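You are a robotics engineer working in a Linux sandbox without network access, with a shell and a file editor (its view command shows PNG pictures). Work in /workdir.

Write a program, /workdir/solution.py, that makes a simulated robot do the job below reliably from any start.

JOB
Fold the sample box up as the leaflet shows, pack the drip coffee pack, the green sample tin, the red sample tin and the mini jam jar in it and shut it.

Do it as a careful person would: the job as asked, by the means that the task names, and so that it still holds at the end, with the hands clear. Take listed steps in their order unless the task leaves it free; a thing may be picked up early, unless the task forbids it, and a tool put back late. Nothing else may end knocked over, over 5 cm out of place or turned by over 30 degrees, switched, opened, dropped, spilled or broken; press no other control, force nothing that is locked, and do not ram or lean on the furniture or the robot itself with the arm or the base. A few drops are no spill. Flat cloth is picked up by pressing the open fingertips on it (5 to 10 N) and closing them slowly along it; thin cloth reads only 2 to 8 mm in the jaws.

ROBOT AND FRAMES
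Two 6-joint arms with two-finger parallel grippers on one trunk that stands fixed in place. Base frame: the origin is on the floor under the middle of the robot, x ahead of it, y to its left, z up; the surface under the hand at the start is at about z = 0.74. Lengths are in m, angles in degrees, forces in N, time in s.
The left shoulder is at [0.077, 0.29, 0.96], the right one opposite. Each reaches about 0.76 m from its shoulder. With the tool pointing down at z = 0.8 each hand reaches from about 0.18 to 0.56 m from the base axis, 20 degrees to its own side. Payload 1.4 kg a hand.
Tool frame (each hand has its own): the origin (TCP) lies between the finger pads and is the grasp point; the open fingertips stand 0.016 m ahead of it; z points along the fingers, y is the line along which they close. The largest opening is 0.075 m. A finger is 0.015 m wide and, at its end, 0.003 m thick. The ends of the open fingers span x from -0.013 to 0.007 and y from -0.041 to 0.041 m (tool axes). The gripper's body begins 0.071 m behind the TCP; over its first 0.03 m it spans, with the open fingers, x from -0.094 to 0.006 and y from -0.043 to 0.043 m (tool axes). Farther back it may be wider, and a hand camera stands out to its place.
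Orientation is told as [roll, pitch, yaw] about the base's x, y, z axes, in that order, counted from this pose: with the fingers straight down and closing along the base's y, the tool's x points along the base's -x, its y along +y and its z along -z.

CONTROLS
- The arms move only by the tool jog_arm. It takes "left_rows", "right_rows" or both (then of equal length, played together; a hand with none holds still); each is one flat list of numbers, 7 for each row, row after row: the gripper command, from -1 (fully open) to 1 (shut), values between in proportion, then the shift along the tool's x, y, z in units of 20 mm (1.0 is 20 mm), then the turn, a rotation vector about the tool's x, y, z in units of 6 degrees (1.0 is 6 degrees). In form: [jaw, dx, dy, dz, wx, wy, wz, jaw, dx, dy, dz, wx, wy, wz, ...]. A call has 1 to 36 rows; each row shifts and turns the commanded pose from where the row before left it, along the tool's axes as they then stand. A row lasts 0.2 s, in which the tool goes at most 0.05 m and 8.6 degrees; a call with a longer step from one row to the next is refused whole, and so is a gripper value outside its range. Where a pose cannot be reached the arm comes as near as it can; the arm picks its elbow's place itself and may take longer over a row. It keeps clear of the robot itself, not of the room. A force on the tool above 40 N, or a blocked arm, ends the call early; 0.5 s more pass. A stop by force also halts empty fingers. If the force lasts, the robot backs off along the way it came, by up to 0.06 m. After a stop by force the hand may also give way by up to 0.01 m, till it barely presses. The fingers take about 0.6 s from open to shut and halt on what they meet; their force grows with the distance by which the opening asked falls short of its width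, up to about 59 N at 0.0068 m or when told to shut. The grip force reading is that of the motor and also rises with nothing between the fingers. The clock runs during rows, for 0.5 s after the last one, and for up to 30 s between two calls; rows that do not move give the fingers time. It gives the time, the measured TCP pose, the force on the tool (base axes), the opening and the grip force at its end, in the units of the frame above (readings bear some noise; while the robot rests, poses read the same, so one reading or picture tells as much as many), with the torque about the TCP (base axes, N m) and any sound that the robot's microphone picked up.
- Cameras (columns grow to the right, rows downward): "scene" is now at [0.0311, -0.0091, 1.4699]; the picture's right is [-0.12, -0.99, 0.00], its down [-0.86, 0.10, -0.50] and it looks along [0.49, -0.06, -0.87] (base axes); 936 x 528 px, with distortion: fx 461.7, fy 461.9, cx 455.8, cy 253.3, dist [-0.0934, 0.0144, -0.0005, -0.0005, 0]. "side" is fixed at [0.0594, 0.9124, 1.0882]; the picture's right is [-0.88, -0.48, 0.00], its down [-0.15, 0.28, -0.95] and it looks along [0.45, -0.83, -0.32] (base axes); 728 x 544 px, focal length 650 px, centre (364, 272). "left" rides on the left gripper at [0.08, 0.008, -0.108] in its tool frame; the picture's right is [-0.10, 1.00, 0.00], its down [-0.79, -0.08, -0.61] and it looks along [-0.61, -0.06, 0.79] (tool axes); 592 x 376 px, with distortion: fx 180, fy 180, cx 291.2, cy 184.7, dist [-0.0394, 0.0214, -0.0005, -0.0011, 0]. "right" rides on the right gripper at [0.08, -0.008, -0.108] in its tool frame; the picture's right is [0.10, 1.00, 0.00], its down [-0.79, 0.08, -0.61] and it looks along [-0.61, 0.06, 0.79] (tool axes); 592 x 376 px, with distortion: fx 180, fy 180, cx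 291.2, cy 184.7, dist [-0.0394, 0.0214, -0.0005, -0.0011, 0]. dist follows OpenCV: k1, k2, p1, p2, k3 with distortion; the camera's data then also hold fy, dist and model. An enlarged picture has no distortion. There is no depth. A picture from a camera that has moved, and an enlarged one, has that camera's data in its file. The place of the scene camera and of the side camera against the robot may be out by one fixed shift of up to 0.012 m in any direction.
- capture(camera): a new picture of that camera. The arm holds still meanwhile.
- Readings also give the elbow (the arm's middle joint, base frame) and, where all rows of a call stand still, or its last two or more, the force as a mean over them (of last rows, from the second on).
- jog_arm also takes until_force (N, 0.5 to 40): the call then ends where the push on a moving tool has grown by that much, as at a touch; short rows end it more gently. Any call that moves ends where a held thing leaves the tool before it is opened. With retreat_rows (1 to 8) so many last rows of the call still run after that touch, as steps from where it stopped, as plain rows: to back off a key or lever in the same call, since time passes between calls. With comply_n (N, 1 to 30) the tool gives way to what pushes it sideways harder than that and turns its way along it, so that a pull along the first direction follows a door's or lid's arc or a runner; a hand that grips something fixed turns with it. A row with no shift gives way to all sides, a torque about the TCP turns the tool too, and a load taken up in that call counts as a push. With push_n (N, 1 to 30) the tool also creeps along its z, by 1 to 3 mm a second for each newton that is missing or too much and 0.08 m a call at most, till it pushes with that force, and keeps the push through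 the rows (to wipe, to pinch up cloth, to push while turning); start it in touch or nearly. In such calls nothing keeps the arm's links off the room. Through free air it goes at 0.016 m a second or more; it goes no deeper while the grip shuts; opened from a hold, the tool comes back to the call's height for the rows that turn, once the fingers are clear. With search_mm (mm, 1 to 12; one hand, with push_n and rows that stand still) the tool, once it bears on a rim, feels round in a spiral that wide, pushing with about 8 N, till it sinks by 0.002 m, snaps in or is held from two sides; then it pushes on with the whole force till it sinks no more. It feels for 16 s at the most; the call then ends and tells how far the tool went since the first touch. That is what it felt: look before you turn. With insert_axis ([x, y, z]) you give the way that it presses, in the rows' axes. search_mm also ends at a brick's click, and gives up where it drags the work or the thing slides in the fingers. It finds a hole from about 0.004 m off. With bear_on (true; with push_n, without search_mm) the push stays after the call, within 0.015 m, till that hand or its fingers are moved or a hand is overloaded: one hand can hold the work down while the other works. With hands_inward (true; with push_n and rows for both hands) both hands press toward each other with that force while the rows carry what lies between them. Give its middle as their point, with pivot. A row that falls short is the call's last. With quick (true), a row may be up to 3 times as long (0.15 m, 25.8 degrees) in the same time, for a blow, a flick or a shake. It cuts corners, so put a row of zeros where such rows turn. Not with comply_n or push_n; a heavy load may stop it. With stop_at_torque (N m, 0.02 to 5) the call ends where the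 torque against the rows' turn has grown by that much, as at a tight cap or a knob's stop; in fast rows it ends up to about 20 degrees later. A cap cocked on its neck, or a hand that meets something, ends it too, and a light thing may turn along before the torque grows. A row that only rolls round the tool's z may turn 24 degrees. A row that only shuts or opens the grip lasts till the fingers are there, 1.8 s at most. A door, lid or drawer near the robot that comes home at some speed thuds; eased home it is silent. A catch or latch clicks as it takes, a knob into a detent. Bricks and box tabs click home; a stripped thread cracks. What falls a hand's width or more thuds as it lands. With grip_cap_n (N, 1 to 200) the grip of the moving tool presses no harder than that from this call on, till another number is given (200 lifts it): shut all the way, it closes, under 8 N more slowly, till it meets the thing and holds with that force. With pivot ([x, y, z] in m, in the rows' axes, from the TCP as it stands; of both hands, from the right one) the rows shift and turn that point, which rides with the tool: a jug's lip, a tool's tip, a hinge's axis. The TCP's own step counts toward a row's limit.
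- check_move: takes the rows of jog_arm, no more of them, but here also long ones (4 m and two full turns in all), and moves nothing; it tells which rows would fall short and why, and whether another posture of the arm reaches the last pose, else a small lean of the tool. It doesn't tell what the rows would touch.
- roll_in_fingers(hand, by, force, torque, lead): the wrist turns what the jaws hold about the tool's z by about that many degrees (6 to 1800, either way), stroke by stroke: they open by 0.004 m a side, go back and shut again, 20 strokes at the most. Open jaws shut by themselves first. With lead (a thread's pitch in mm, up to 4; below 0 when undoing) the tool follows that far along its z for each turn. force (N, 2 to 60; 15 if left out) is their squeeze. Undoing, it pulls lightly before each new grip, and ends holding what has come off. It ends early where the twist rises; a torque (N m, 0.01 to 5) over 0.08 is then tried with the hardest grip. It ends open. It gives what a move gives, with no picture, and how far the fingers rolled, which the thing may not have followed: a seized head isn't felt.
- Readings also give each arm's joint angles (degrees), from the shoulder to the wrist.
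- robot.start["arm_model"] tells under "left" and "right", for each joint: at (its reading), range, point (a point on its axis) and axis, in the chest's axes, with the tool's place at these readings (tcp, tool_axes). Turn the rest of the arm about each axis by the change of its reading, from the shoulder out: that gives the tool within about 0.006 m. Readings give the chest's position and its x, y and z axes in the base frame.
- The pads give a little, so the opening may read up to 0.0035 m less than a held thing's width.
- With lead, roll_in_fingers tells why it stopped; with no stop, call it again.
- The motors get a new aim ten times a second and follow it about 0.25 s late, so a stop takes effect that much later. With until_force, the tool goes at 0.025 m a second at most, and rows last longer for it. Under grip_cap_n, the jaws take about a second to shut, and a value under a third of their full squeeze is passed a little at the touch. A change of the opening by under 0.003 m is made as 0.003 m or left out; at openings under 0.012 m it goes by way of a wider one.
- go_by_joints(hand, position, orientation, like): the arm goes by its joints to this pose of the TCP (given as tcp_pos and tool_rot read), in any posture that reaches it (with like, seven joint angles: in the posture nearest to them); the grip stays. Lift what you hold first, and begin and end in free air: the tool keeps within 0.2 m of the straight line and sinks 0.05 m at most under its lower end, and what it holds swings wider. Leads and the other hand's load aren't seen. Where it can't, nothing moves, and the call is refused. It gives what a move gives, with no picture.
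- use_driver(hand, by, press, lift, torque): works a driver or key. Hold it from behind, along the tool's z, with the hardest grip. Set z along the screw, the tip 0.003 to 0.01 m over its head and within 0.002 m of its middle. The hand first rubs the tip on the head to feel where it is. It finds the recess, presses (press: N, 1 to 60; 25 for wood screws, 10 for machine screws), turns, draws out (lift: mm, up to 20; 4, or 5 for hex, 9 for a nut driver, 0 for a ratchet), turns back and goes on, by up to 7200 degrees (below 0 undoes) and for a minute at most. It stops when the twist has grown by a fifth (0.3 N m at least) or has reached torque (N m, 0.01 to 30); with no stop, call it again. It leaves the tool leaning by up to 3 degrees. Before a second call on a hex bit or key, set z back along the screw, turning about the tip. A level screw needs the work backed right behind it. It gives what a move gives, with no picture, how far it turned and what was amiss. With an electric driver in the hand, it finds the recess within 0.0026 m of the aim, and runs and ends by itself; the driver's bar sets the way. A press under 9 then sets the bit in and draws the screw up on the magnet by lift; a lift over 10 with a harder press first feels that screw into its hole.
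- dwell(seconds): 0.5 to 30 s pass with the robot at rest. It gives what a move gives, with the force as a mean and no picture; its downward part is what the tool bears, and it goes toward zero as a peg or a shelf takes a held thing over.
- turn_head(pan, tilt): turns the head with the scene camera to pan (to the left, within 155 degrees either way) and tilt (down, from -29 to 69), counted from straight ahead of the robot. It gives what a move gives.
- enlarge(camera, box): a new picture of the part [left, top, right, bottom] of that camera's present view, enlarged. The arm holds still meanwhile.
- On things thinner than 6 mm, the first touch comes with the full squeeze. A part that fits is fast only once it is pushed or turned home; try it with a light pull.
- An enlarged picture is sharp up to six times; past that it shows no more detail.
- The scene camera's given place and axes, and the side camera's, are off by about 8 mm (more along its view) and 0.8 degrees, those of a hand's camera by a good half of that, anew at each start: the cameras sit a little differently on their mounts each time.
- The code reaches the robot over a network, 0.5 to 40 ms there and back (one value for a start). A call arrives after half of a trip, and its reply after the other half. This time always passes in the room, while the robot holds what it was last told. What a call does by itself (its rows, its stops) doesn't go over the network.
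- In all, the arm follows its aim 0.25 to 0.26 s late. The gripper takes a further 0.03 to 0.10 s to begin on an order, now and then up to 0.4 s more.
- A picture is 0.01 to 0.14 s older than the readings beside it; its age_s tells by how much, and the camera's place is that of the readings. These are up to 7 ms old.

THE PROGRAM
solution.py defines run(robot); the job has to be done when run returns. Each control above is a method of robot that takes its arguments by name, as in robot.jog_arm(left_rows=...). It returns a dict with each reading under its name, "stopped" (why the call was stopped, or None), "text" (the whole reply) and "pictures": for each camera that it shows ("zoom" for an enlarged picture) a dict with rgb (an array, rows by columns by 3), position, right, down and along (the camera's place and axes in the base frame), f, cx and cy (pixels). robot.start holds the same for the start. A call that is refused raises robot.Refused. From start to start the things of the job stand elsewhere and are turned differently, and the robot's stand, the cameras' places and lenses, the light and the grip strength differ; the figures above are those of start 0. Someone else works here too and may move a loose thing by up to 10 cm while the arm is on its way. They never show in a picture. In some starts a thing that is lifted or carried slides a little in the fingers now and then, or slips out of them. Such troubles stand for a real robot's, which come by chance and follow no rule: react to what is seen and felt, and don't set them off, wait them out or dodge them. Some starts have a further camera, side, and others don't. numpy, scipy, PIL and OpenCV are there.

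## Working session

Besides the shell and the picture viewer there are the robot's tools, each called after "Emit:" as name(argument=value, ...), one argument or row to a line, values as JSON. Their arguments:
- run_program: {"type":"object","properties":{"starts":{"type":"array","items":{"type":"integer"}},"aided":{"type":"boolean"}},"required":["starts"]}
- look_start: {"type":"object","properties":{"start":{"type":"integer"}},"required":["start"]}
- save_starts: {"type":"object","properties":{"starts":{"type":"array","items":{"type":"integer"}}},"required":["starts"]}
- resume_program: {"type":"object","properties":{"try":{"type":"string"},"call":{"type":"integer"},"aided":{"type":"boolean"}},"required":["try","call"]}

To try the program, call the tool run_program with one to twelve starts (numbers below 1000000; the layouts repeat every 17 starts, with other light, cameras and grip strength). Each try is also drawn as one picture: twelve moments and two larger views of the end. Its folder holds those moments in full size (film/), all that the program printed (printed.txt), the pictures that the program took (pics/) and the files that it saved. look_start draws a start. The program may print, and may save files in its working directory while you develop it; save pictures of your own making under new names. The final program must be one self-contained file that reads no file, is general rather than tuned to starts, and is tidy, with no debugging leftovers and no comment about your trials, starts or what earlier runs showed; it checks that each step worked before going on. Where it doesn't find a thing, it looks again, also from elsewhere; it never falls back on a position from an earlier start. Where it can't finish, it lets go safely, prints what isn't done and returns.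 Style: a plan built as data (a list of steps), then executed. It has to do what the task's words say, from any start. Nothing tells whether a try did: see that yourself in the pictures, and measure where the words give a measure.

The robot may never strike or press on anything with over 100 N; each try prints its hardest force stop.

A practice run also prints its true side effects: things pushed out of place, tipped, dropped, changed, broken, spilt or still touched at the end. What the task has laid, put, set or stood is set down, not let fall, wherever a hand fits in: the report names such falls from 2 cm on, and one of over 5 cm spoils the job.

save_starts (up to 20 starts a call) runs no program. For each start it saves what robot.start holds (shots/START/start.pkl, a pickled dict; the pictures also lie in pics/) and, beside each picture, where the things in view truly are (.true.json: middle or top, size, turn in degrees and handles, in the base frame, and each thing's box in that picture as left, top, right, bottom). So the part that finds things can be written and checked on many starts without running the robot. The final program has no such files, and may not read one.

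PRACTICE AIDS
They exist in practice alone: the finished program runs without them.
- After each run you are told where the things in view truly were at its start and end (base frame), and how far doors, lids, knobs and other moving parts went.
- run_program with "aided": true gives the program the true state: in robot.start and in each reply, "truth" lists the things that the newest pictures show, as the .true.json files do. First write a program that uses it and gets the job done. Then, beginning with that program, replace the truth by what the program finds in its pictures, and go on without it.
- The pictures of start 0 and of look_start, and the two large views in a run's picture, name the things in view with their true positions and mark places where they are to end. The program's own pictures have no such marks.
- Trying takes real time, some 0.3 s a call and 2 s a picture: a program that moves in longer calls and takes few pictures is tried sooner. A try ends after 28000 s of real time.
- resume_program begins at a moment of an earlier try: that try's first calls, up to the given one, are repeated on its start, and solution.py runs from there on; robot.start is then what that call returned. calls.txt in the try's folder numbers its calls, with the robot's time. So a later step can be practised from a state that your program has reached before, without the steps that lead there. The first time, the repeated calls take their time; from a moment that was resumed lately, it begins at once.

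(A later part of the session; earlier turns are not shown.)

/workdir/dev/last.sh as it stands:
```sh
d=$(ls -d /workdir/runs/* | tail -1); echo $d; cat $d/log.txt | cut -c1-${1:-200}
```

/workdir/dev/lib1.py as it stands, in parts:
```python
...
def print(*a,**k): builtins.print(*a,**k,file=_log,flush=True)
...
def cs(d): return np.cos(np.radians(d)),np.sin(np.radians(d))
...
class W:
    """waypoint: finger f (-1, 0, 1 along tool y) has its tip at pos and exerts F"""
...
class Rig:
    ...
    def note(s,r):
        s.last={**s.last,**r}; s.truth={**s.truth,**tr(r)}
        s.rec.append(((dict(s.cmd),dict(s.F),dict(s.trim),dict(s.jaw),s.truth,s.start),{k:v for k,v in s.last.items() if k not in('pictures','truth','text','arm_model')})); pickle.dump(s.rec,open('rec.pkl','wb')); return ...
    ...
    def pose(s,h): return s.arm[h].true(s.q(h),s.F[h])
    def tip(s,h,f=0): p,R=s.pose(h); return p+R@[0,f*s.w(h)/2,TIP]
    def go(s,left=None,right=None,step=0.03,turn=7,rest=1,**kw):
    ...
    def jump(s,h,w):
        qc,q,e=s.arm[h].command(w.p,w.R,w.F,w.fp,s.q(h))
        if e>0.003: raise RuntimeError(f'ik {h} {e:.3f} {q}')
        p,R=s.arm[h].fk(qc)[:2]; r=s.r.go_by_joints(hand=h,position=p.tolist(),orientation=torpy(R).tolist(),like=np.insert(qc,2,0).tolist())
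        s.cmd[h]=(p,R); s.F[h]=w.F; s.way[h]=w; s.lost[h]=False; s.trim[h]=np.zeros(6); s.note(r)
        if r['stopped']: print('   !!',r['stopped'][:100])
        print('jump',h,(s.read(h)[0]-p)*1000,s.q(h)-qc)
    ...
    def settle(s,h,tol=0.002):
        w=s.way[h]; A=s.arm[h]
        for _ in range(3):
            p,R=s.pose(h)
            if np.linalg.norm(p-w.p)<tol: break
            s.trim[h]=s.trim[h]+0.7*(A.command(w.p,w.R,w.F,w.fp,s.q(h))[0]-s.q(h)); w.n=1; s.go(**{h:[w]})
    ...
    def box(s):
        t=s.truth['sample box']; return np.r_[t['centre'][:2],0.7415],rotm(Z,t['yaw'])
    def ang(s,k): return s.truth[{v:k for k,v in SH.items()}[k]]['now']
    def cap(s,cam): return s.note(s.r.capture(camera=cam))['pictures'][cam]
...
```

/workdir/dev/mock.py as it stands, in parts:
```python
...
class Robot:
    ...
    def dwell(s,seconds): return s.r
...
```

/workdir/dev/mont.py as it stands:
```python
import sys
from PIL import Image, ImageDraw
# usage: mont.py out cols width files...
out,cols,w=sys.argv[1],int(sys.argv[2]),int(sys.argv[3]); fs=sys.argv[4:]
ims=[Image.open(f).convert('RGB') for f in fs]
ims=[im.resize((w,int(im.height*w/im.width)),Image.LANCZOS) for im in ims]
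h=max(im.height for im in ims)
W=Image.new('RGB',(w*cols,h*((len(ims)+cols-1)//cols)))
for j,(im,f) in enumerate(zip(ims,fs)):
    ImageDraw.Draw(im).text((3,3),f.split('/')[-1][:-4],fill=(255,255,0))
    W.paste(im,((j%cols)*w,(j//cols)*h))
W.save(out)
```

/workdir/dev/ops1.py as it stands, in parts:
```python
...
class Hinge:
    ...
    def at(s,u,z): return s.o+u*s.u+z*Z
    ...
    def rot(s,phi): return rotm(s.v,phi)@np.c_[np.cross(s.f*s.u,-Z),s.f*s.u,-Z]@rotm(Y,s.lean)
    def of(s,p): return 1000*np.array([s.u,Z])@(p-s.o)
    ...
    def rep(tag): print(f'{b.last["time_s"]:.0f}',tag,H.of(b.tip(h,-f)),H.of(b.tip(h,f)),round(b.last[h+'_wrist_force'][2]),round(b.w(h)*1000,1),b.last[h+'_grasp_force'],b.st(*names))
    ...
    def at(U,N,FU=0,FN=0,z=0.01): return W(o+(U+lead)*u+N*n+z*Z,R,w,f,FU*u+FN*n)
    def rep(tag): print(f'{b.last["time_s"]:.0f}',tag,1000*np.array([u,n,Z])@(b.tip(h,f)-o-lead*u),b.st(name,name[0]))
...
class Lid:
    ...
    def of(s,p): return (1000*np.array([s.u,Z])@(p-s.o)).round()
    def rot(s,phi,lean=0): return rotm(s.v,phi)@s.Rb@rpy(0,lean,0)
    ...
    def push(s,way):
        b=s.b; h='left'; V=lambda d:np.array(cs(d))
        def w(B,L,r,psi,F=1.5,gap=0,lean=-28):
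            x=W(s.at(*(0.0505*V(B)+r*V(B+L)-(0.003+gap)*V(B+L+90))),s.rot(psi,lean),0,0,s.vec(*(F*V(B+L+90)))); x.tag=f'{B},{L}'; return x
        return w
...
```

Emit:
resume_program(
  try="077_start12",
  call=474,
  aided=true,
)

```text
start 12: the program ran to its end; ended at 802 s after 17 calls; force stops 0; side effects: sb box front is still touched; sb box inner is still touched; sb box lid is still touched; picture: runs/079_start12/film.png
truly, at the start (base frame, m): sample box middle [0.353, 0.104, 0.741], turned 1.0 degrees; drip coffee pack middle [0.291, -0.306, 0.754], turned -16.0 degrees; sample box inside top [0.353, 0.105, 0.743], turned 1.0 degrees; sample tin middle [0.35, -0.15, 0.754], turned 6.0 degrees; sample tin middle [0.428, -0.322, 0.754], turned -27.0 degrees; mini jam jar middle [0.236, -0.138, 0.757], turned -81.0 degrees; sample box left front ear middle [0.244, -0.004, 0.741], turned to -0.0 degrees (shut 90.0, open 0.0); sample box left side middle [0.242, 0.101, 0.741], turned to 0.0 degrees (shut 90.0, open 0.0); sample box front wall middle [0.356, -0.001, 0.741], turned to -0.0 degrees (shut 90.0, open 0.0); sample box wall top middle [0.356, -0.029, 0.741], turned to -0.0 degrees (shut 90.0, open 0.0); sample box inner wall middle [0.357, -0.057, 0.741], turned to -0.0 degrees (shut 90.0, open 0.0); sample box left back ear middle [0.24, 0.205, 0.741], turned to 0.0 degrees (shut 90.0, open 0.0); sample box back wall middle [0.351, 0.208, 0.741], turned to -0.0 degrees (shut 90.0, open 0.0); sample box right front ear middle [0.467, 0.001, 0.741], turned to -0.0 degrees (shut 90.0, open 0.0); sample box right side middle [0.465, 0.106, 0.741], turned to 0.0 degrees (shut 90.0, open 0.0); sample box right back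 ear middle [0.463, 0.21, 0.741], turned to 0.0 degrees (shut 90.0, open 0.0)
truly, at the end (base frame, m): sample box middle [0.396, 0.046, 0.741], turned -21.0 degrees; drip coffee pack middle [0.374, 0.085, 0.757], turned -21.0 degrees; sample box inside top [0.396, 0.047, 0.743], turned -21.0 degrees; sample tin middle [0.439, 0.056, 0.758], turned 15.0 degrees; sample tin middle [0.347, 0.027, 0.758], turned 12.0 degrees; mini jam jar middle [0.416, 0.007, 0.76], turned -92.0 degrees; sample box front wall middle [0.368, -0.028, 0.767], turned to 90.5 degrees (shut 90.0, open 0.0); sample box inner wall middle [0.37, -0.022, 0.768], turned to 99.2 degrees (shut 90.0, open 0.0); sample box wall top middle [0.369, -0.025, 0.792], turned to 81.3 degrees (shut 90.0, open 0.0); sample box lid flap middle [0.405, 0.072, 0.905], turned to 77.1 degrees (shut 90.0, open 0.0); sample box left front ear middle [0.315, -0.005, 0.767], turned to 90.0 degrees (shut 90.0, open 0.0); sample box lid middle [0.424, 0.121, 0.844], turned to 70.2 degrees (shut 90.0, open 0.0); sample box left lid wing middle [0.341, 0.133, 0.838], turned to 90.5 degrees (shut 90.0, open 0.0); sample box left side middle [0.315, 0.076, 0.767], turned to 89.9 degrees (shut 90.0, open 0.0); sample box right lid wing middle [0.496, 0.074, 0.838], turned to 82.9 degrees (shut 90.0, open 0.0); sample box right side middle [0.477, 0.015, 0.767], turned to 88.8 degrees (shut 90.0, open 0.0)
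truly, parts that move: sample box left front ear turns from 90 (shut) to 0 (open) degrees: -0 at the start, -0 to 90 on the way, 90 at the end; sample box left side turns from 90 (shut) to 0 (open) degrees: 0 at the start, 0 to 89.9 on the way, 89.9 at the end; sample box front wall turns from 90 (shut) to 0 (open) degrees: -0 at the start, -0 to 90.5 on the way, 90.5 at the end; sample box wall top turns from 90 (shut) to 0 (open) degrees: -0 at the start, -0 to 81.3 on the way, 81.3 at the end; sample box inner wall turns from 90 (shut) to 0 (open) degrees: -0 at the start, -0 to 99.5 on the way, 99.2 at the end; sample box left back ear turns from 90 (shut) to 0 (open) degrees: 0 at the start, 0 to 93.4 on the way, 93.4 at the end; sample box back wall turns from 90 (shut) to 0 (open) degrees: -0 at the start, -0 to 4.9 on the way, 4.9 at the end; sample box right front ear turns from 90 (shut) to 0 (open) degrees: -0 at the start, -0 to -0 on the way, -0 at the end
```

```bash
cd /workdir; sh dev/last.sh 190 | grep -v "^jump" | head -70; python3 dev/mont.py m.png 3 480 $(ls $(ls -d runs/* | tail -1)/pics/*.png | tail -6)
```

```text
/workdir/runs/079_start12
resumed /workdir/runs/078_start12/rec.pkl (0.0, 0)
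794 under [174.  21.] [174.  21.] [ 2. -1.] 0 0.391 0.065 y-18 t0 L=90 R=89 LBe=93 RBe=94 B=5 Lid=15 Fl=77 LW=90 RW=83
795 (10, 22) [156.  61.] [156.  61.] [-2.  2.] 0 0.391 0.065 y-18 t0 L=90 R=89 LBe=93 RBe=94 B=5 Lid=25 Fl=77 LW=90 RW=83
796 (15, 32) [131.  97.] [131.  97.] [-3.  2.] 0 0.391 0.065 y-18 t0 L=90 R=89 LBe=93 RBe=94 B=5 Lid=34 Fl=77 LW=90 RW=83
797 (25, 40) [ 94. 128.] [ 94. 128.] [-4.  1.] 0 0.391 0.065 y-18 t0 L=90 R=89 LBe=93 RBe=94 B=5 Lid=45 Fl=77 LW=90 RW=83
798 (40, 42) [ 56. 148.] [ 56. 148.] [-2. -1.] 0 0.391 0.065 y-18 t0 L=90 R=89 LBe=93 RBe=94 B=5 Lid=51 Fl=77 LW=90 RW=83
800 (55, 42) [ 17. 156.] [ 17. 156.] [-1.  0.] 0 0.391 0.065 y-18 t0 L=90 R=89 LBe=93 RBe=94 B=5 Lid=59 Fl=77 LW=90 RW=83
801 (70, 42) [-18. 152.] [-18. 152.] [4. 0.] 0 0.391 0.064 y-18 t0 L=90 R=89 LBe=93 RBe=94 B=5 Lid=70 Fl=77 LW=90 RW=83
802 (83, 42) [-36. 152.] [-36. 152.] [18. 10.] 0 0.396 0.046 y-21 t0 L=90 R=89 LBe=93 RBe=94 B=5 Lid=70 Fl=77 LW=90 RW=83
```

View /workdir/m.png

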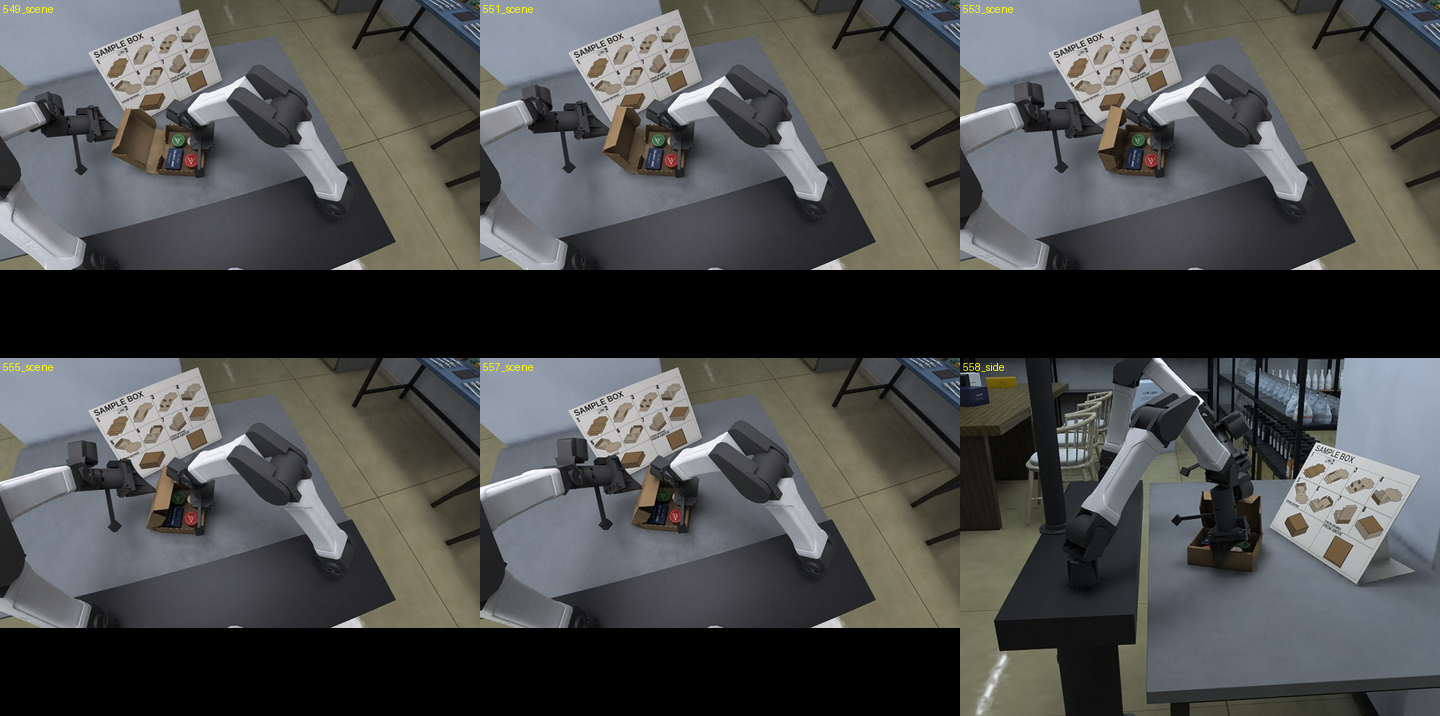

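```bash
cd /workdir; cat dev/pnp.py; python3 - <<'E'
import numpy as np,sys
sys.path.insert(0,'dev')
import pnp
H=np.array(pnp.HALF,float); H=H*1000 if np.abs(H).max()<1 else H
w=H[(H[:,1]>130)&(H[:,1]<200)&(H[:,0]>80)]; print(w)
P=np.vstack([np.linspace(a,b,30) for a,b in zip(w[:-1],w[1:])]); s=P[:,1]-129.5; d=P[:,0]-81.5
V=lambda a:np.array([np.cos(np.radians(a)),np.sin(np.radians(a))])
for L in range(10,100,10):
    row=''
    for B in range(30,92,2):
        Q=np.array([79,0])+50.5*V(B)+s[:,None]*V(B+L)+d[:,None]*V(B+L+90)
        row+='#' if ((Q[:,0]<77.5)&(Q[:,0]>74.5)&(Q[:,1]<48.6)).any() or ((Q[:,0]<74.5).any() and (Q[:,0]>77.5).any() and Q[np.argmin(abs(Q[:,0]-76)),1]<48.6) else '.'
    print(L,row)
E
```

```text
import pickle,numpy as np,cv2,sys
from scipy.spatial.transform import Rotation as Rot
from scipy.optimize import least_squares
from scipy.ndimage import map_coordinates
sys.path.insert(0,'dev'); from top import proj
HALF=[(0,-183.3),(30.3,-183.3),(32,-186.5),(63,-186.5),(65,-183.3),(81.1,-183.3),(84.4,-136),(84.4,-129.4),(88,-129.4),None,(90,-134.3),(125.3,-134.3),(135.1,-114.2),(135.1,-76),(137,-76),(137,76),(135.1,76),(135.1,114.2),(125.3,134.3),(90,134.3),None,
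 (82.6,136.3),(90.2,138),(99,143),(106.4,151.9),(115.1,165),(124.2,181.7),(124.2,254.6),(82.6,270.7),(82.6,277.8),(77,277.8),(65.5,319.5),(0,319.5)]
def samples(step=5):
    P=[];T=[]
    for a,b in zip(HALF,HALF[1:]):
        if a is None or b is None: continue
        a=np.array(a,float);b=np.array(b,float);L=np.linalg.norm(b-a)
        if L<8: continue
        for s in np.linspace(3,L-3,max(1,int(L/step))):
            p=a+(b-a)*s/L; n=np.array([b[1]-a[1],a[0]-b[0]])/L
            for m in (1,-1): P.append([m*p[0],p[1],0]);T.append([m*n[0],n[1],0])
    return np.array(P)/1000,np.array(T)
def moved(c,x):
    R=Rot.from_rotvec(x[3:]).as_matrix(); d=dict(c)
    d['position']=c['position']+x[:3]
    for k in('right','down','along'): d[k]=R@c[k]
    return d
def feat(c):
    im=cv2.GaussianBlur(c['rgb'].astype(np.float32),(0,0),0.6); return im[...,0]-im[...,2],im.max(2)
def fit(c,P,N,reach=(25,12,5,3,2),show=None):
    f,v=feat(c); H,W=f.shape; x=np.zeros(6)
    lo,hi=np.percentile(f,[20,97]); 
    for r in reach:
        d=moved(c,x); uv=proj(d,P); n=proj(d,P+0.001*N)-uv
        t=proj(d,P+0.001*np.cross([0,0,1],N))-uv; t/=np.linalg.norm(t,axis=1)[:,None]; n=n-(n*t).sum(1)[:,None]*t; n/=np.linalg.norm(n,axis=1)[:,None]
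        D=P-d['position']; ok=(D@d['along']>0.4*np.linalg.norm(D,axis=1))&(uv[:,0]>3)&(uv[:,0]<W-4)&(uv[:,1]>3)&(uv[:,1]<H-4)
        s=np.arange(-r-3,r+3.01,0.5); Q=uv[:,None]+s[None,:,None]*n[:,None]
        F=map_coordinates(f,[Q[...,1]-.5,Q[...,0]-.5],order=1,mode='nearest'); V=map_coordinates(v,[Q[...,1]-.5,Q[...,0]-.5],order=1,mode='nearest')
        G=F[:,4:-8]-F[:,8:-4]; G=G*(V[:,12:]>0.45*V[:,:-12])*(F[:,12:]<(lo+hi)/2)
        k=np.clip(G.argmax(1),1,G.shape[1]-2); i=np.arange(len(k)); g0,g1,g2=G[i,k-1],G[i,k],G[i,k+1]
        ok&=g1>0.25*(hi-lo); e=s[6:-6][k]+0.5*np.clip((g0-g2)/(2*(g0-2*g1+g2)-1e-9),-1,1)
        tgt=uv+e[:,None]*n
        res=lambda x:np.r_[((proj(moved(c,x),P[ok])-tgt[ok])*n[ok]).sum(1),x[:3]/0.03,x[3:]/0.1]
        x=least_squares(res,x,loss='cauchy',f_scale=max(0.4,r/6),x_scale=[.01]*3+[.05]*3).x
    rr=res(x)[:-6]
    if show is not None:
        im=cv2.resize(c['rgb'],None,fx=2,fy=2)
        for p,o in zip(proj(moved(c,x),P),ok):
            if np.abs(p).max()<3000: cv2.circle(im,(int(2*p[0]),int(2*p[1])),2,(0,255,0) if o else (255,0,0),-1)
        show.append(im)
    return moved(c,x),x,np.median(np.abs(rr)),ok.sum()
def boxpose(truth):
    T={t['name'].replace('sample box ',''):t for t in truth}
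    M={'sample box':(0,0),'left side':(-111.75,0),'right side':(111.75,0),'front wall':(0,-104.2),'back wall':(0,104.2),'lid':(0,203.5),'lid flap':(0,298.5),'wall top':(0,-132.5),'inner wall':(0,-161.2)}
    a=np.array([M[k] for k in M if k in T])/1000; b=np.array([T[k]['centre'][:2] for k in M if k in T])
    za=(a-a.mean(0))@[1,1j]; zb=(b-b.mean(0))@[1,1j]; y=np.angle((zb*za.conj()).sum())
    R=Rot.from_rotvec([0,0,y]).as_matrix(); return np.r_[b.mean(0)-R[:2,:2]@a.mean(0),0.743],R,np.degrees(y)
if __name__=='__main__':
    np.set_printoptions(precision=1,suppress=True,linewidth=200)
    exec(open('dev/lib0.py').read().split('import builtins')[0]); np.set_printoptions(precision=1,suppress=True,linewidth=200)
    start,shots=pickle.load(open(sys.argv[1]+'/shots.pkl','rb')); P0,N0=samples(); show=[]; out=[]
    c0,Rb,y=boxpose(start['truth']+shots[0][4]['truth']+shots[1][4]['truth']+shots[6][4]['truth']); print(c0*1000,y)
    for h,tag,cmd,last,r in shots:
        c=list(r['pictures'].values())[0]
        bc=tr(r).get('sample box'); c1=c0 if bc is None else c0+np.r_[np.array(bc['centre'][:2])-tr(start)['sample box']['centre'][:2],0]
        d,x,e,n=fit(c,P0@Rb.T+c1,N0@Rb.T,show=show)
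        if h=='scene': print(h,x[:3]*1000,np.degrees(x[3:]),round(e,2),n); continue
        p=np.array(last[h+'_tcp_pos']);R=rpy(*last[h+'_tool_rot']); tip=p+R@[0,0,0.016]; Q=Rot.from_rotvec(x[3:]).as_matrix()
        dt=d['position']+Q@(tip-c['position'])-tip
        print(h,tag,'tip',dt*1000,'tool',R.T@dt*1000,'rot',np.degrees(R.T@x[3:]),round(e,2),n,(c1-c0)[:2]*1000)
        out.append((h,tag,cmd,last,c,d))
    pickle.dump(out,open(sys.argv[1]+'/pnp.pkl','wb'))
    cv2.imwrite('m.png',np.vstack([np.hstack([cv2.resize(show[i+j],(790,500)) for j in (0,2)]) for i in (8,12,26)])[...,::-1])Traceback (most recent call last):
  File "<stdin>", line 4, in <module>
ValueError: setting an array element with a sequence. The requested array has an inhomogeneous shape after 1 dimensions. The detected shape was (33,) + inhomogeneous part.
```

```bash
cd /workdir; python3 - <<'E'
import numpy as np
w=np.array([(82.6,136.3),(90.2,138),(99,143),(106.4,151.9),(115.1,165),(124.2,181.7),(124.2,254.6)])
P=np.vstack([np.linspace(a,b,60) for a,b in zip(w[:-1],w[1:])]); s=P[:,1]-129.5; d=P[:,0]-81.5
V=lambda a:np.array([np.cos(np.radians(a)),np.sin(np.radians(a))])
print('   '+''.join(f'{b:<5}' for b in range(30,92,10)))
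for L in range(10,110,10):
    row=''
    for B in range(30,92,2):
        Q=np.array([79,0])+50.5*V(B)+s[:,None]*V(B+L)+d[:,None]*V(B+L+90)
        row+='#' if ((Q[:,0]<77.5)&(Q[:,0]>74.5)&(Q[:,1]<48.6)).any() else '.'
    print(f'{L:<3}'+row)
E
```

```text
   30   40   50   60   70   80   90   
10 ...............................
20 ...............................
30 ...............................
40 ...............................
50 ...............................
60 ...............###########.....
70 ........####################...
80 .###########################...
90 #############################..
100#############################..
```

```bash
cd /workdir; cat > /tmp/body.py <<'E'
def run(robot):
    b=Rig(robot,'/workdir/runs/021_start12/cal.pkl'); s=Lid(b); h='left'; w=s.push(None); V=lambda d:np.array(cs(d))
    def est():
        t=b.truth['sample box lid']; c,Rb=b.box(); p=Rb.T@(np.array(t['centre'])-c); L=b.ang('Lid')
        return min(range(-5,100),key=lambda B:np.linalg.norm([0.079,0]+0.0505*V(B)+0.074*V(B+L)-p[1:]))
    P=b.tip('right'); R=b.pose('right')[1]; b.go(right=[W(P,R,0,0,-10*Z+1.5*s.u)])
    b.jump(h,W(s.at(0.24,0.08),s.rot(-48,-28),0.004))
    b.go(left=[W(s.at(0.22,0.03),s.rot(-48,-28),0),w(5,15,0.12,-48,0,0.022)]); s.rep('under')
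    for v in [(10,22,.118,-50,1.5,.012),(15,32,.11,-52,1.7,.004),(27,35,.095,-54,2),(42,36,.065,-54,2.7),(58,34,.04,-52,3.3),(75,32,.035,-48,3.5),(90,32,.035,-45,3.8)]:
        b.go(left=[w(*v)],rest=1); s.rep(v[:2]); print('   B',est())
    b.note(robot.dwell(seconds=4))
    for v in [(90,34,.07,-42,2.2),(90,40,.105,-40,1.6)]:
        b.go(left=[w(*v)],rest=1); s.rep(v[:2]); print('   B',est())
    b.go(right=[W(P,R,0),W(P,R,0.025,n=3),W(P+0.055*Z,R,0.025),W(P+0.065*Z-0.06*s.u,R,0.004)]); s.rep('released'); print('   B',est())
    for v in [(90,50,.105,-35,1.6),(90,60,.105,-30,1.7),(90,68,.105,-28,1.7)]:
        b.go(left=[w(*v)],rest=1); s.rep(v[:2]); print('   B',est())
    b.cap('side'); b.cap('scene'); b.cap('right')
E
cat dev/lib1.py dev/ops1.py /tmp/body.py > solution.py
```

```text
(no output)
```

Emit:
resume_program(
  try="077_start12",
  call=474,
  aided=true,
)

```text
start 12: the program crashed; ended at 796 s after 4 calls; force stops 0; side effects: sb box front is still touched; sb box inner is still touched; sb box lid is still touched; picture: runs/080_start12/film.png
truly, at the start (base frame, m): sample box middle [0.353, 0.104, 0.741], turned 1.0 degrees; drip coffee pack middle [0.291, -0.306, 0.754], turned -16.0 degrees; sample box inside top [0.353, 0.105, 0.743], turned 1.0 degrees; sample tin middle [0.35, -0.15, 0.754], turned 6.0 degrees; sample tin middle [0.428, -0.322, 0.754], turned -27.0 degrees; mini jam jar middle [0.236, -0.138, 0.757], turned -81.0 degrees; sample box left front ear middle [0.244, -0.004, 0.741], turned to -0.0 degrees (shut 90.0, open 0.0); sample box left side middle [0.242, 0.101, 0.741], turned to 0.0 degrees (shut 90.0, open 0.0); sample box front wall middle [0.356, -0.001, 0.741], turned to -0.0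 degrees (shut 90.0, open 0.0); sample box wall top middle [0.356, -0.029, 0.741], turned to -0.0 degrees (shut 90.0, open 0.0); sample box inner wall middle [0.357, -0.057, 0.741], turned to -0.0 degrees (shut 90.0, open 0.0); sample box left back ear middle [0.24, 0.205, 0.741], turned to 0.0 degrees (shut 90.0, open 0.0); sample box back wall middle [0.351, 0.208, 0.741], turned to -0.0 degrees (shut 90.0, open 0.0); sample box right front ear middle [0.467, 0.001, 0.741], turned to -0.0 degrees (shut 90.0, open 0.0); sample box right side middle [0.465, 0.106, 0.741], turned to 0.0 degrees (shut 90.0, open 0.0); sample box right back ear middle [0.463, 0.21, 0.741], turned to 0.0 degrees (shut 90.0, open 0.0)
truly, at the end (base frame, m): sample box middle [0.391, 0.065, 0.741], turned -18.0 degrees; drip coffee pack middle [0.367, 0.103, 0.757], turned -19.0 degrees; sample box inside top [0.391, 0.066, 0.743], turned -18.0 degrees; sample tin middle [0.433, 0.077, 0.758], turned 17.0 degrees; sample tin middle [0.343, 0.044, 0.758], turned 14.0 degrees; mini jam jar middle [0.412, 0.027, 0.76], turned -90.0 degrees; sample box front wall middle [0.366, -0.01, 0.767], turned to 89.7 degrees (shut 90.0, open 0.0); sample box inner wall middle [0.368, -0.004, 0.768], turned to 99.5 degrees (shut 90.0, open 0.0); sample box wall top middle [0.367, -0.007, 0.792], turned to 81.0 degrees (shut 90.0, open 0.0); sample box lid flap middle [0.468, 0.297, 0.851], turned to 77.1 degrees (shut 90.0, open 0.0); sample box left front ear middle [0.312, 0.011, 0.767], turned to 89.6 degrees (shut 90.0, open 0.0); sample box lid middle [0.451, 0.245, 0.791], turned to 24.2 degrees (shut 90.0, open 0.0); sample box left lid wing middle [0.37, 0.264, 0.808], turned to 90.5 degrees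 (shut 90.0, open 0.0); sample box left side middle [0.308, 0.092, 0.767], turned to 89.9 degrees (shut 90.0, open 0.0); sample box right lid wing middle [0.528, 0.211, 0.808], turned to 83.1 degrees (shut 90.0, open 0.0); sample box right side middle [0.473, 0.037, 0.767], turned to 88.8 degrees (shut 90.0, open 0.0)
truly, parts that move: sample box left front ear turns from 90 (shut) to 0 (open) degrees: -0 at the start, -0 to 89.6 on the way, 89.6 at the end; sample box left side turns from 90 (shut) to 0 (open) degrees: 0 at the start, 0 to 89.9 on the way, 89.9 at the end; sample box front wall turns from 90 (shut) to 0 (open) degrees: -0 at the start, -0 to 89.7 on the way, 89.7 at the end; sample box wall top turns from 90 (shut) to 0 (open) degrees: -0 at the start, -0 to 81 on the way, 81 at the end; sample box inner wall turns from 90 (shut) to 0 (open) degrees: -0 at the start, -0 to 99.5 on the way, 99.5 at the end; sample box left back ear turns from 90 (shut) to 0 (open) degrees: 0 at the start, 0 to 93.4 on the way, 93.4 at the end; sample box back wall turns from 90 (shut) to 0 (open) degrees: -0 at the start, -0 to 4.9 on the way, 4.9 at the end; sample box right front ear turns from 90 (shut) to 0 (open) degrees: -0 at the start, -0 to -0 on the way, -0 at the end
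Traceback (most recent call last):
  File "solution.py", line 334, in run
    b.go(left=[w(*v)],rest=1); s.rep(v[:2]); print('   B',est())
                                                          ~~~^^
  File "solution.py", line 328, in est
    t=b.truth['sample box lid']; c,Rb=b.box(); p=Rb.T@(np.array(t['centre'])-c); L=b.ang('Lid')
      ~~~~~~~^^^^^^^^^^^^^^^^^^
KeyError: 'sample box lid'
```

```bash
cd /workdir; sh dev/last.sh 190 | grep -v "^jump" | head -70; python3 dev/mont.py m.png 3 560 $(ls $(ls -d runs/* | tail -1)/pics/*.png | tail -3)
```

```text
/workdir/runs/080_start12
resumed /workdir/runs/079_start12/rec.pkl (0.0, 0)
795 under [172.  19.] [172.  19.] [ 0. -3.] 0 0.391 0.065 y-18 t0 L=90 R=89 LBe=93 RBe=94 B=5 Lid=15 Fl=77 LW=90 RW=83
796 (10, 22) [156.  61.] [156.  61.] [-2.  2.] 0 0.391 0.065 y-18 t0 L=90 R=89 LBe=93 RBe=94 B=5 Lid=24 Fl=77 LW=90 RW=83
```

View /workdir/m.png

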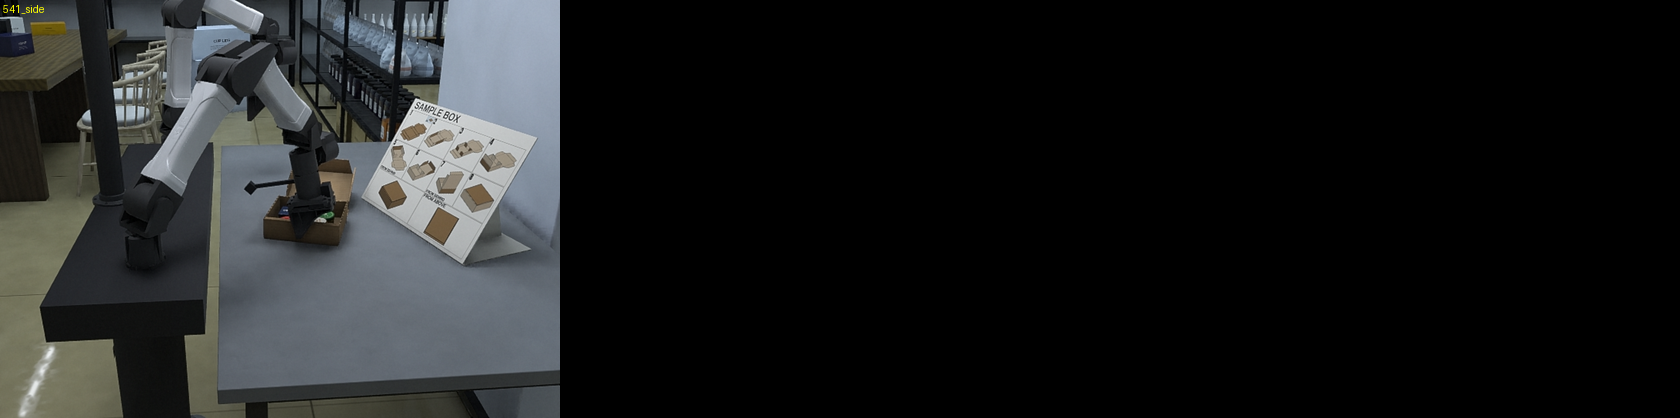

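```bash
cd /workdir; sed -i "s/b.truth\['sample box lid'\]/b.truth['lid']/" /tmp/body.py; cat dev/lib1.py dev/ops1.py /tmp/body.py > solution.py
```

```text
(no output)
```

Emit:
resume_program(
  try="077_start12",
  call=474,
  aided=true,
)

```text
start 12: the program ran to its end; ended at 815 s after 20 calls; force stops 0; side effects: sb box lid is still touched; picture: runs/081_start12/film.png
truly, at the start (base frame, m): sample box middle [0.353, 0.104, 0.741], turned 1.0 degrees; drip coffee pack middle [0.291, -0.306, 0.754], turned -16.0 degrees; sample box inside top [0.353, 0.105, 0.743], turned 1.0 degrees; sample tin middle [0.35, -0.15, 0.754], turned 6.0 degrees; sample tin middle [0.428, -0.322, 0.754], turned -27.0 degrees; mini jam jar middle [0.236, -0.138, 0.757], turned -81.0 degrees; sample box left front ear middle [0.244, -0.004, 0.741], turned to -0.0 degrees (shut 90.0, open 0.0); sample box left side middle [0.242, 0.101, 0.741], turned to 0.0 degrees (shut 90.0, open 0.0); sample box front wall middle [0.356, -0.001, 0.741], turned to -0.0 degrees (shut 90.0, open 0.0); sample box wall top middle [0.356, -0.029, 0.741], turned to -0.0 degrees (shut 90.0, open 0.0); sample box inner wall middle [0.357, -0.057, 0.741], turned to -0.0 degrees (shut 90.0, open 0.0); sample box left back ear middle [0.24, 0.205, 0.741], turned to 0.0 degrees (shut 90.0, open 0.0); sample box back wall middle [0.351, 0.208, 0.741], turned to -0.0 degrees (shut 90.0, open 0.0); sample box right front ear middle [0.467, 0.001, 0.741], turned to -0.0 degrees (shut 90.0, open 0.0); sample box right side middle [0.465, 0.106, 0.741], turned to 0.0 degrees (shut 90.0, open 0.0); sample box right back ear middle [0.463, 0.21, 0.741], turned to 0.0 degrees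 (shut 90.0, open 0.0)
truly, at the end (base frame, m): sample box middle [0.381, 0.038, 0.741], turned -19.0 degrees; drip coffee pack middle [0.359, 0.077, 0.757], turned -20.0 degrees; sample box inside top [0.382, 0.039, 0.743], turned -19.0 degrees; sample tin middle [0.424, 0.05, 0.758], turned 16.0 degrees; sample tin middle [0.333, 0.019, 0.758], turned 13.0 degrees; mini jam jar middle [0.402, 0.001, 0.76], turned -91.0 degrees; sample box lid middle [0.386, 0.05, 0.826], turned to 61.5 degrees (shut 90.0, open 0.0); sample box lid flap middle [0.359, -0.026, 0.846], turned to 71.9 degrees (shut 90.0, open 0.0); sample box wall top middle [0.356, -0.034, 0.792], turned to 80.4 degrees (shut 90.0, open 0.0); sample box front wall middle [0.355, -0.037, 0.767], turned to 89.5 degrees (shut 90.0, open 0.0); sample box inner wall middle [0.357, -0.03, 0.768], turned to 98.6 degrees (shut 90.0, open 0.0); sample box left lid wing middle [0.305, 0.066, 0.811], turned to 90.5 degrees (shut 90.0, open 0.0); sample box left front ear middle [0.302, -0.015, 0.767], turned to 89.6 degrees (shut 90.0, open 0.0); sample box right lid wing middle [0.46, 0.011, 0.811], turned to 86.9 degrees (shut 90.0, open 0.0); sample box back wall middle [0.408, 0.112, 0.767], turned to 90.6 degrees (shut 90.0, open 0.0); sample box left back ear middle [0.351, 0.127, 0.767], turned to 93.8 degrees (shut 90.0, open 0.0)
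truly, parts that move: sample box left front ear turns from 90 (shut) to 0 (open) degrees: -0 at the start, -0 to 89.6 on the way, 89.6 at the end; sample box left side turns from 90 (shut) to 0 (open) degrees: 0 at the start, 0 to 89.9 on the way, 89.9 at the end; sample box front wall turns from 90 (shut) to 0 (open) degrees: -0 at the start, -0 to 89.8 on the way, 89.5 at the end; sample box wall top turns from 90 (shut) to 0 (open) degrees: -0 at the start, -0 to 81 on the way, 80.4 at the end; sample box inner wall turns from 90 (shut) to 0 (open) degrees: -0 at the start, -0 to 99.5 on the way, 98.6 at the end; sample box left back ear turns from 90 (shut) to 0 (open) degrees: 0 at the start, 0 to 93.8 on the way, 93.8 at the end; sample box back wall turns from 90 (shut) to 0 (open) degrees: -0 at the start, -0 to 90.6 on the way, 90.6 at the end; sample box right front ear turns from 90 (shut) to 0 (open) degrees: -0 at the start, -0 to -0 on the way, -0 at the end
```

```bash
cd /workdir; sh dev/last.sh 190 | grep -v "^jump" | head -70; python3 dev/mont.py m.png 3 560 $(ls $(ls -d runs/* | tail -1)/pics/*.png | tail -3)
```

```text
/workdir/runs/081_start12
resumed /workdir/runs/080_start12/rec.pkl (0.0, 0)
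795 under [172.  20.] [172.  20.] [ 0. -2.] 0 0.391 0.065 y-18 t0 L=90 R=89 LBe=93 RBe=94 B=5 Lid=15 Fl=77 LW=90 RW=83
796 (10, 22) [156.  60.] [156.  60.] [-2.  1.] 0 0.391 0.065 y-18 t0 L=90 R=89 LBe=93 RBe=94 B=5 Lid=24 Fl=77 LW=90 RW=83
   B 9
797 (15, 32) [126.  91.] [126.  91.] [-3.  2.] 0 0.391 0.065 y-18 t0 L=90 R=89 LBe=93 RBe=94 B=5 Lid=34 Fl=77 LW=90 RW=83
   B 14
798 (27, 35) [ 91. 107.] [ 91. 107.] [-1.  2.] 0 0.391 0.065 y-18 t0 L=90 R=89 LBe=93 RBe=94 B=5 Lid=46 Fl=77 LW=90 RW=83
   B 21
799 (42, 36) [53. 99.] [53. 99.] [-1.  2.] 0 0.391 0.065 y-18 t0 L=90 R=89 LBe=93 RBe=94 B=30 Lid=56 Fl=77 LW=90 RW=83
   B 30
800 (58, 34) [25. 86.] [25. 86.] [-3.  3.] 0 0.391 0.065 y-18 t0 L=90 R=89 LBe=93 RBe=94 B=47 Lid=59 Fl=77 LW=90 RW=83
   B 47
802 (75, 32) [ 2. 86.] [ 2. 86.] [-4.  3.] 0 0.391 0.065 y-18 t0 L=90 R=89 LBe=93 RBe=94 B=64 Lid=58 Fl=77 LW=90 RW=83
   B 64
802 (90, 32) [-19.  86.] [-19.  86.] [-3.  4.] 0 0.391 0.065 y-18 t0 L=90 R=89 LBe=93 RBe=94 B=81 Lid=51 Fl=77 LW=90 RW=84
   B 81
808 (90, 34) [-37. 104.] [-37. 104.] [ 0. -6.] 0 0.391 0.065 y-18 t0 L=90 R=89 LBe=93 RBe=94 B=89 Lid=42 Fl=91 LW=90 RW=84
   B 89
809 (90, 40) [-54. 122.] [-54. 122.] [ 11. -11.] 0 0.391 0.065 y-18 t0 L=90 R=89 LBe=93 RBe=94 B=91 Lid=40 Fl=96 LW=90 RW=84
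   B 91
812 released [-64. 127.] [-64. 127.] [ 1. -6.] 0 0.381 0.038 y-19 t0 L=90 R=89 LBe=94 RBe=94 B=83 Lid=39 Fl=72 LW=90 RW=84
   B 83
813 (90, 50) [-79. 119.] [-79. 119.] [ 0. -1.] 0 0.381 0.038 y-19 t0 L=90 R=89 LBe=94 RBe=94 B=86 Lid=46 Fl=72 LW=90 RW=84
   B 86
814 (90, 60) [-91. 106.] [-91. 106.] [-2.  0.] 0 0.381 0.038 y-19 t0 L=90 R=89 LBe=94 RBe=94 B=90 Lid=53 Fl=72 LW=90 RW=87
   B 90
815 (90, 68) [-99.  94.] [-99.  94.] [-3.  1.] 0 0.381 0.038 y-19 t0 L=90 R=89 LBe=94 RBe=94 B=91 Lid=62 Fl=72 LW=90 RW=87
   B 91
```

View /workdir/m.png

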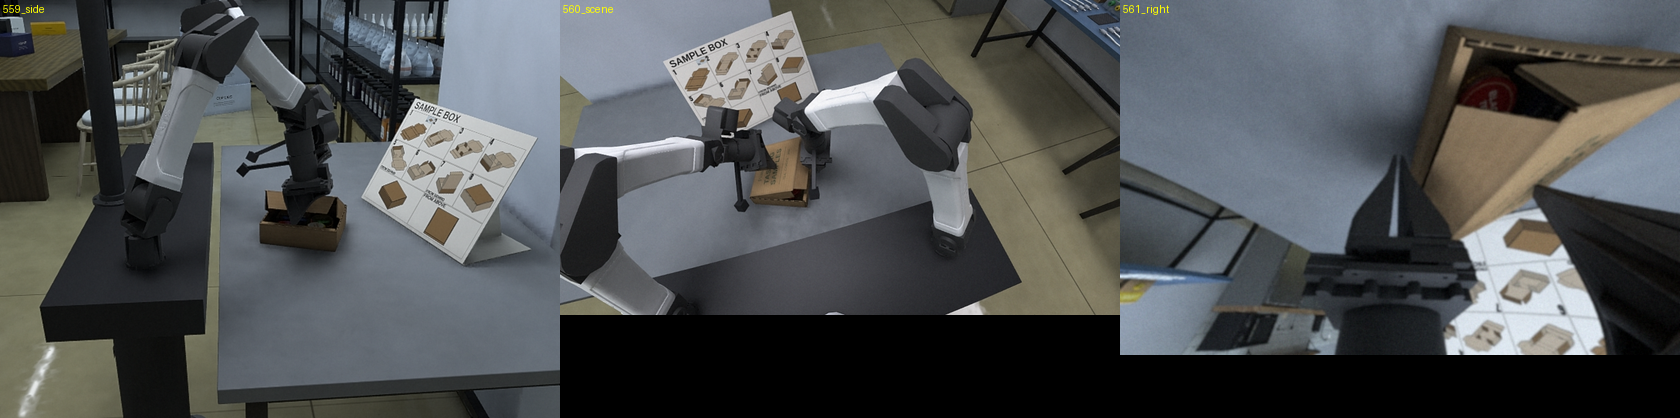

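```bash
cd /workdir; cat > /tmp/body.py <<'E'
def run(robot):
    b=Rig(robot,'/workdir/runs/021_start12/cal.pkl'); s=Lid(b); h='left'; w=s.push(None); V=lambda d:np.array(cs(d))
    def f(y,z,F=0,n=1): return W(s.at(y-0.079,z),s.rot(50,-10),0,0,F*s.u,n=n)
    def rep(t): s.rep(t); print('     right',s.of(b.tip('right'))+[79,0],[round(b.ang(k),1) for k in ('B','Lid','Fl','LW','RW')])
    b.go(right=[f(-0.125,0.08),f(-0.1,0.075)]); b.settle('right',0.003)
    b.go(left=[w(90,68,.09,-30,1.7)]); rep('ready')
    b.go(right=[f(-0.075,0.075,1.5),f(-0.058,0.075,2)],step=0.012); rep('pushed')
    for L,z in ((73,0.066),(79,0.06)):
        b.go(left=[w(90,L,.09,-30,2)],right=[f(-0.06,z,2)]); rep(L)
    b.go(right=[f(-0.075,0.06),f(-0.12,0.08),f(-0.16,0.1)]); rep('out'); b.cap('side')
    for L,F in ((85,2.5),(90,4),(90,10),(90,18)):
        b.go(left=[w(90,L,.1,-15,F,lean=-15)]); rep((L,F))
    b.note(robot.dwell(seconds=8)); rep('held')
    b.go(left=[w(90,90,.1,-15,0,lean=-15),w(90,90,.1,-15,0,0.07,lean=-15)]); rep('off')
    b.cap('side'); b.note(robot.dwell(seconds=8)); b.cap('scene'); rep('later'); b.cap('right')
E
cat dev/lib1.py dev/ops1.py /tmp/body.py > solution.py; tail -1 runs/081_start12/calls.txt
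```

```text
494 815.1 s capture
```

Emit:
resume_program(
  try="081_start12",
  call=494,
  aided=true,
)

```text
start 12: the program ran to its end; ended at 848 s after 18 calls; force stops 0; side effects: sb box lid is still touched; picture: runs/082_start12/film.png
truly, at the start (base frame, m): sample box middle [0.353, 0.104, 0.741], turned 1.0 degrees; drip coffee pack middle [0.291, -0.306, 0.754], turned -16.0 degrees; sample box inside top [0.353, 0.105, 0.743], turned 1.0 degrees; sample tin middle [0.35, -0.15, 0.754], turned 6.0 degrees; sample tin middle [0.428, -0.322, 0.754], turned -27.0 degrees; mini jam jar middle [0.236, -0.138, 0.757], turned -81.0 degrees; sample box left front ear middle [0.244, -0.004, 0.741], turned to -0.0 degrees (shut 90.0, open 0.0); sample box left side middle [0.242, 0.101, 0.741], turned to 0.0 degrees (shut 90.0, open 0.0); sample box front wall middle [0.356, -0.001, 0.741], turned to -0.0 degrees (shut 90.0, open 0.0); sample box wall top middle [0.356, -0.029, 0.741], turned to -0.0 degrees (shut 90.0, open 0.0); sample box inner wall middle [0.357, -0.057, 0.741], turned to -0.0 degrees (shut 90.0, open 0.0); sample box left back ear middle [0.24, 0.205, 0.741], turned to 0.0 degrees (shut 90.0, open 0.0); sample box back wall middle [0.351, 0.208, 0.741], turned to -0.0 degrees (shut 90.0, open 0.0); sample box right front ear middle [0.467, 0.001, 0.741], turned to -0.0 degrees (shut 90.0, open 0.0); sample box right side middle [0.465, 0.106, 0.741], turned to 0.0 degrees (shut 90.0, open 0.0); sample box right back ear middle [0.463, 0.21, 0.741], turned to 0.0 degrees (shut 90.0, open 0.0)
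truly, at the end (base frame, m): sample box middle [0.381, 0.033, 0.741], turned -19.0 degrees; drip coffee pack middle [0.358, 0.073, 0.757], turned -20.0 degrees; sample box inside top [0.381, 0.035, 0.743], turned -19.0 degrees; sample tin middle [0.424, 0.046, 0.758], turned 16.0 degrees; sample tin middle [0.332, 0.015, 0.758], turned 13.0 degrees; mini jam jar middle [0.402, -0.004, 0.76], turned -91.0 degrees; sample box lid flap middle [0.363, -0.016, 0.852], turned to 89.1 degrees (shut 90.0, open 0.0); sample box lid middle [0.388, 0.054, 0.83], turned to 64.7 degrees (shut 90.0, open 0.0); sample box left lid wing middle [0.306, 0.069, 0.816], turned to 90.5 degrees (shut 90.0, open 0.0); sample box wall top middle [0.355, -0.038, 0.792], turned to 80.4 degrees (shut 90.0, open 0.0); sample box right lid wing middle [0.462, 0.014, 0.816], turned to 87.6 degrees (shut 90.0, open 0.0); sample box front wall middle [0.354, -0.042, 0.767], turned to 89.5 degrees (shut 90.0, open 0.0); sample box inner wall middle [0.357, -0.035, 0.768], turned to 98.6 degrees (shut 90.0, open 0.0); sample box left side middle [0.299, 0.062, 0.767], turned to 89.8 degrees (shut 90.0, open 0.0); sample box back wall middle [0.408, 0.111, 0.767], turned to 83.3 degrees (shut 90.0, open 0.0); sample box right side middle [0.462, 0.005, 0.767], turned to 89.7 degrees (shut 90.0, open 0.0)
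truly, parts that move: sample box left front ear turns from 90 (shut) to 0 (open) degrees: -0 at the start, -0 to 89.6 on the way, 89.6 at the end; sample box left side turns from 90 (shut) to 0 (open) degrees: 0 at the start, 0 to 89.9 on the way, 89.8 at the end; sample box front wall turns from 90 (shut) to 0 (open) degrees: -0 at the start, -0 to 89.8 on the way, 89.5 at the end; sample box wall top turns from 90 (shut) to 0 (open) degrees: -0 at the start, -0 to 81 on the way, 80.4 at the end; sample box inner wall turns from 90 (shut) to 0 (open) degrees: -0 at the start, -0 to 99.5 on the way, 98.6 at the end; sample box left back ear turns from 90 (shut) to 0 (open) degrees: 0 at the start, 0 to 93.9 on the way, 93.9 at the end; sample box back wall turns from 90 (shut) to 0 (open) degrees: -0 at the start, -0 to 90.6 on the way, 83.3 at the end; sample box right front ear turns from 90 (shut) to 0 (open) degrees: -0 at the start, -0 to -0 on the way, -0 at the end
```

```bash
cd /workdir; sh dev/last.sh 190 | grep -v "^jump" | cut -c1-130| head -70; python3 dev/mont.py m.png 3 560 $(ls $(ls -d runs/* | tail -1)/pics/*.png | tail -3)
```

```text
/workdir/runs/082_start12
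resumed /workdir/runs/081_start12/rec.pkl (0.10000000000002274, 17)
820 ready [-79.  85.] [-79.  85.] [ 3. -2.] 0 0.381 0.034 y-19 t0 L=90 R=89 LBe=94 RBe=94 B=91 Lid=68 Fl=72 LW=90 RW=87
     right [-100.   74.] [90.6, 68.4, 71.9, 90.5, 87.1]
821 pushed [-79.  85.] [-79.  85.] [ 3. -2.] 0 0.381 0.034 y-19 t0 L=90 R=89 LBe=94 RBe=94 B=90 Lid=69 Fl=130 LW=90 RW=87
     right [-58.  76.] [90.5, 68.6, 129.7, 90.5, 87.1]
822 73 [-82.  79.] [-82.  79.] [ 3. -1.] 0 0.381 0.034 y-19 t0 L=90 R=89 LBe=94 RBe=94 B=91 Lid=73 Fl=131 LW=90 RW=87
     right [-59.  65.] [90.6, 73.3, 131.2, 90.5, 87.3]
823 79 [-84.  72.] [-84.  72.] [4. 1.] 0 0.381 0.033 y-19 t0 L=90 R=89 LBe=94 RBe=94 B=91 Lid=78 Fl=132 LW=90 RW=87
     right [-61.  55.] [90.6, 78.4, 131.7, 90.5, 87.3]
825 out [-84.  72.] [-84.  72.] [4. 1.] 0 0.381 0.033 y-19 t0 L=90 R=89 LBe=94 RBe=94 B=91 Lid=79 Fl=97 LW=90 RW=87
     right [-158.   99.] [90.6, 78.6, 97.2, 90.5, 87.4]
826 (85, 2.5) [-93.  60.] [-93.  60.] [ 6. -2.] 0 0.381 0.033 y-19 t0 L=90 R=89 LBe=94 RBe=94 B=91 Lid=87 Fl=93 LW=90 RW=88
     right [-158.   98.] [90.6, 87.3, 92.7, 90.5, 87.7]
827 (90, 4) [-93.  52.] [-93.  52.] [ 7. -1.] 0 0.381 0.033 y-19 t0 L=90 R=89 LBe=94 RBe=94 B=91 Lid=92 Fl=89 LW=90 RW=88
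     right [-158.   98.] [90.6, 91.9, 89.4, 90.5, 87.9]
828 (90, 10) [-94.  52.] [-94.  52.] [ 6. -1.] 0 0.381 0.033 y-19 t0 L=90 R=89 LBe=94 RBe=94 B=91 Lid=92 Fl=89 LW=90 RW=88
     right [-158.   99.] [90.6, 92.0, 89.4, 90.5, 87.9]
829 (90, 18) [-93.  52.] [-93.  52.] [ 7. -1.] 0 0.381 0.033 y-19 t0 L=90 R=89 LBe=94 RBe=94 B=91 Lid=92 Fl=89 LW=90 RW=88
     right [-158.   99.] [90.6, 92.0, 89.3, 90.5, 87.9]
838 held [-93.  52.] [-93.  52.] [ 7. -1.] 0 0.381 0.033 y-19 t0 L=90 R=89 LBe=94 RBe=94 B=91 Lid=92 Fl=89 LW=90 RW=88
     right [-158.   99.] [90.6, 92.0, 89.0, 90.5, 87.9]
840 off [-97. 119.] [-97. 119.] [ 3. -5.] 0 0.381 0.033 y-19 t0 L=90 R=89 LBe=94 RBe=94 B=83 Lid=65 Fl=89 LW=90 RW=88
     right [-158.   99.] [83.4, 64.8, 89.1, 90.5, 87.6]
848 later [-98. 119.] [-98. 119.] [ 2. -5.] 0 0.381 0.033 y-19 t0 L=90 R=89 LBe=94 RBe=94 B=83 Lid=65 Fl=89 LW=90 RW=88
     right [-158.   99.] [83.3, 64.7, 89.1, 90.5, 87.6]
```

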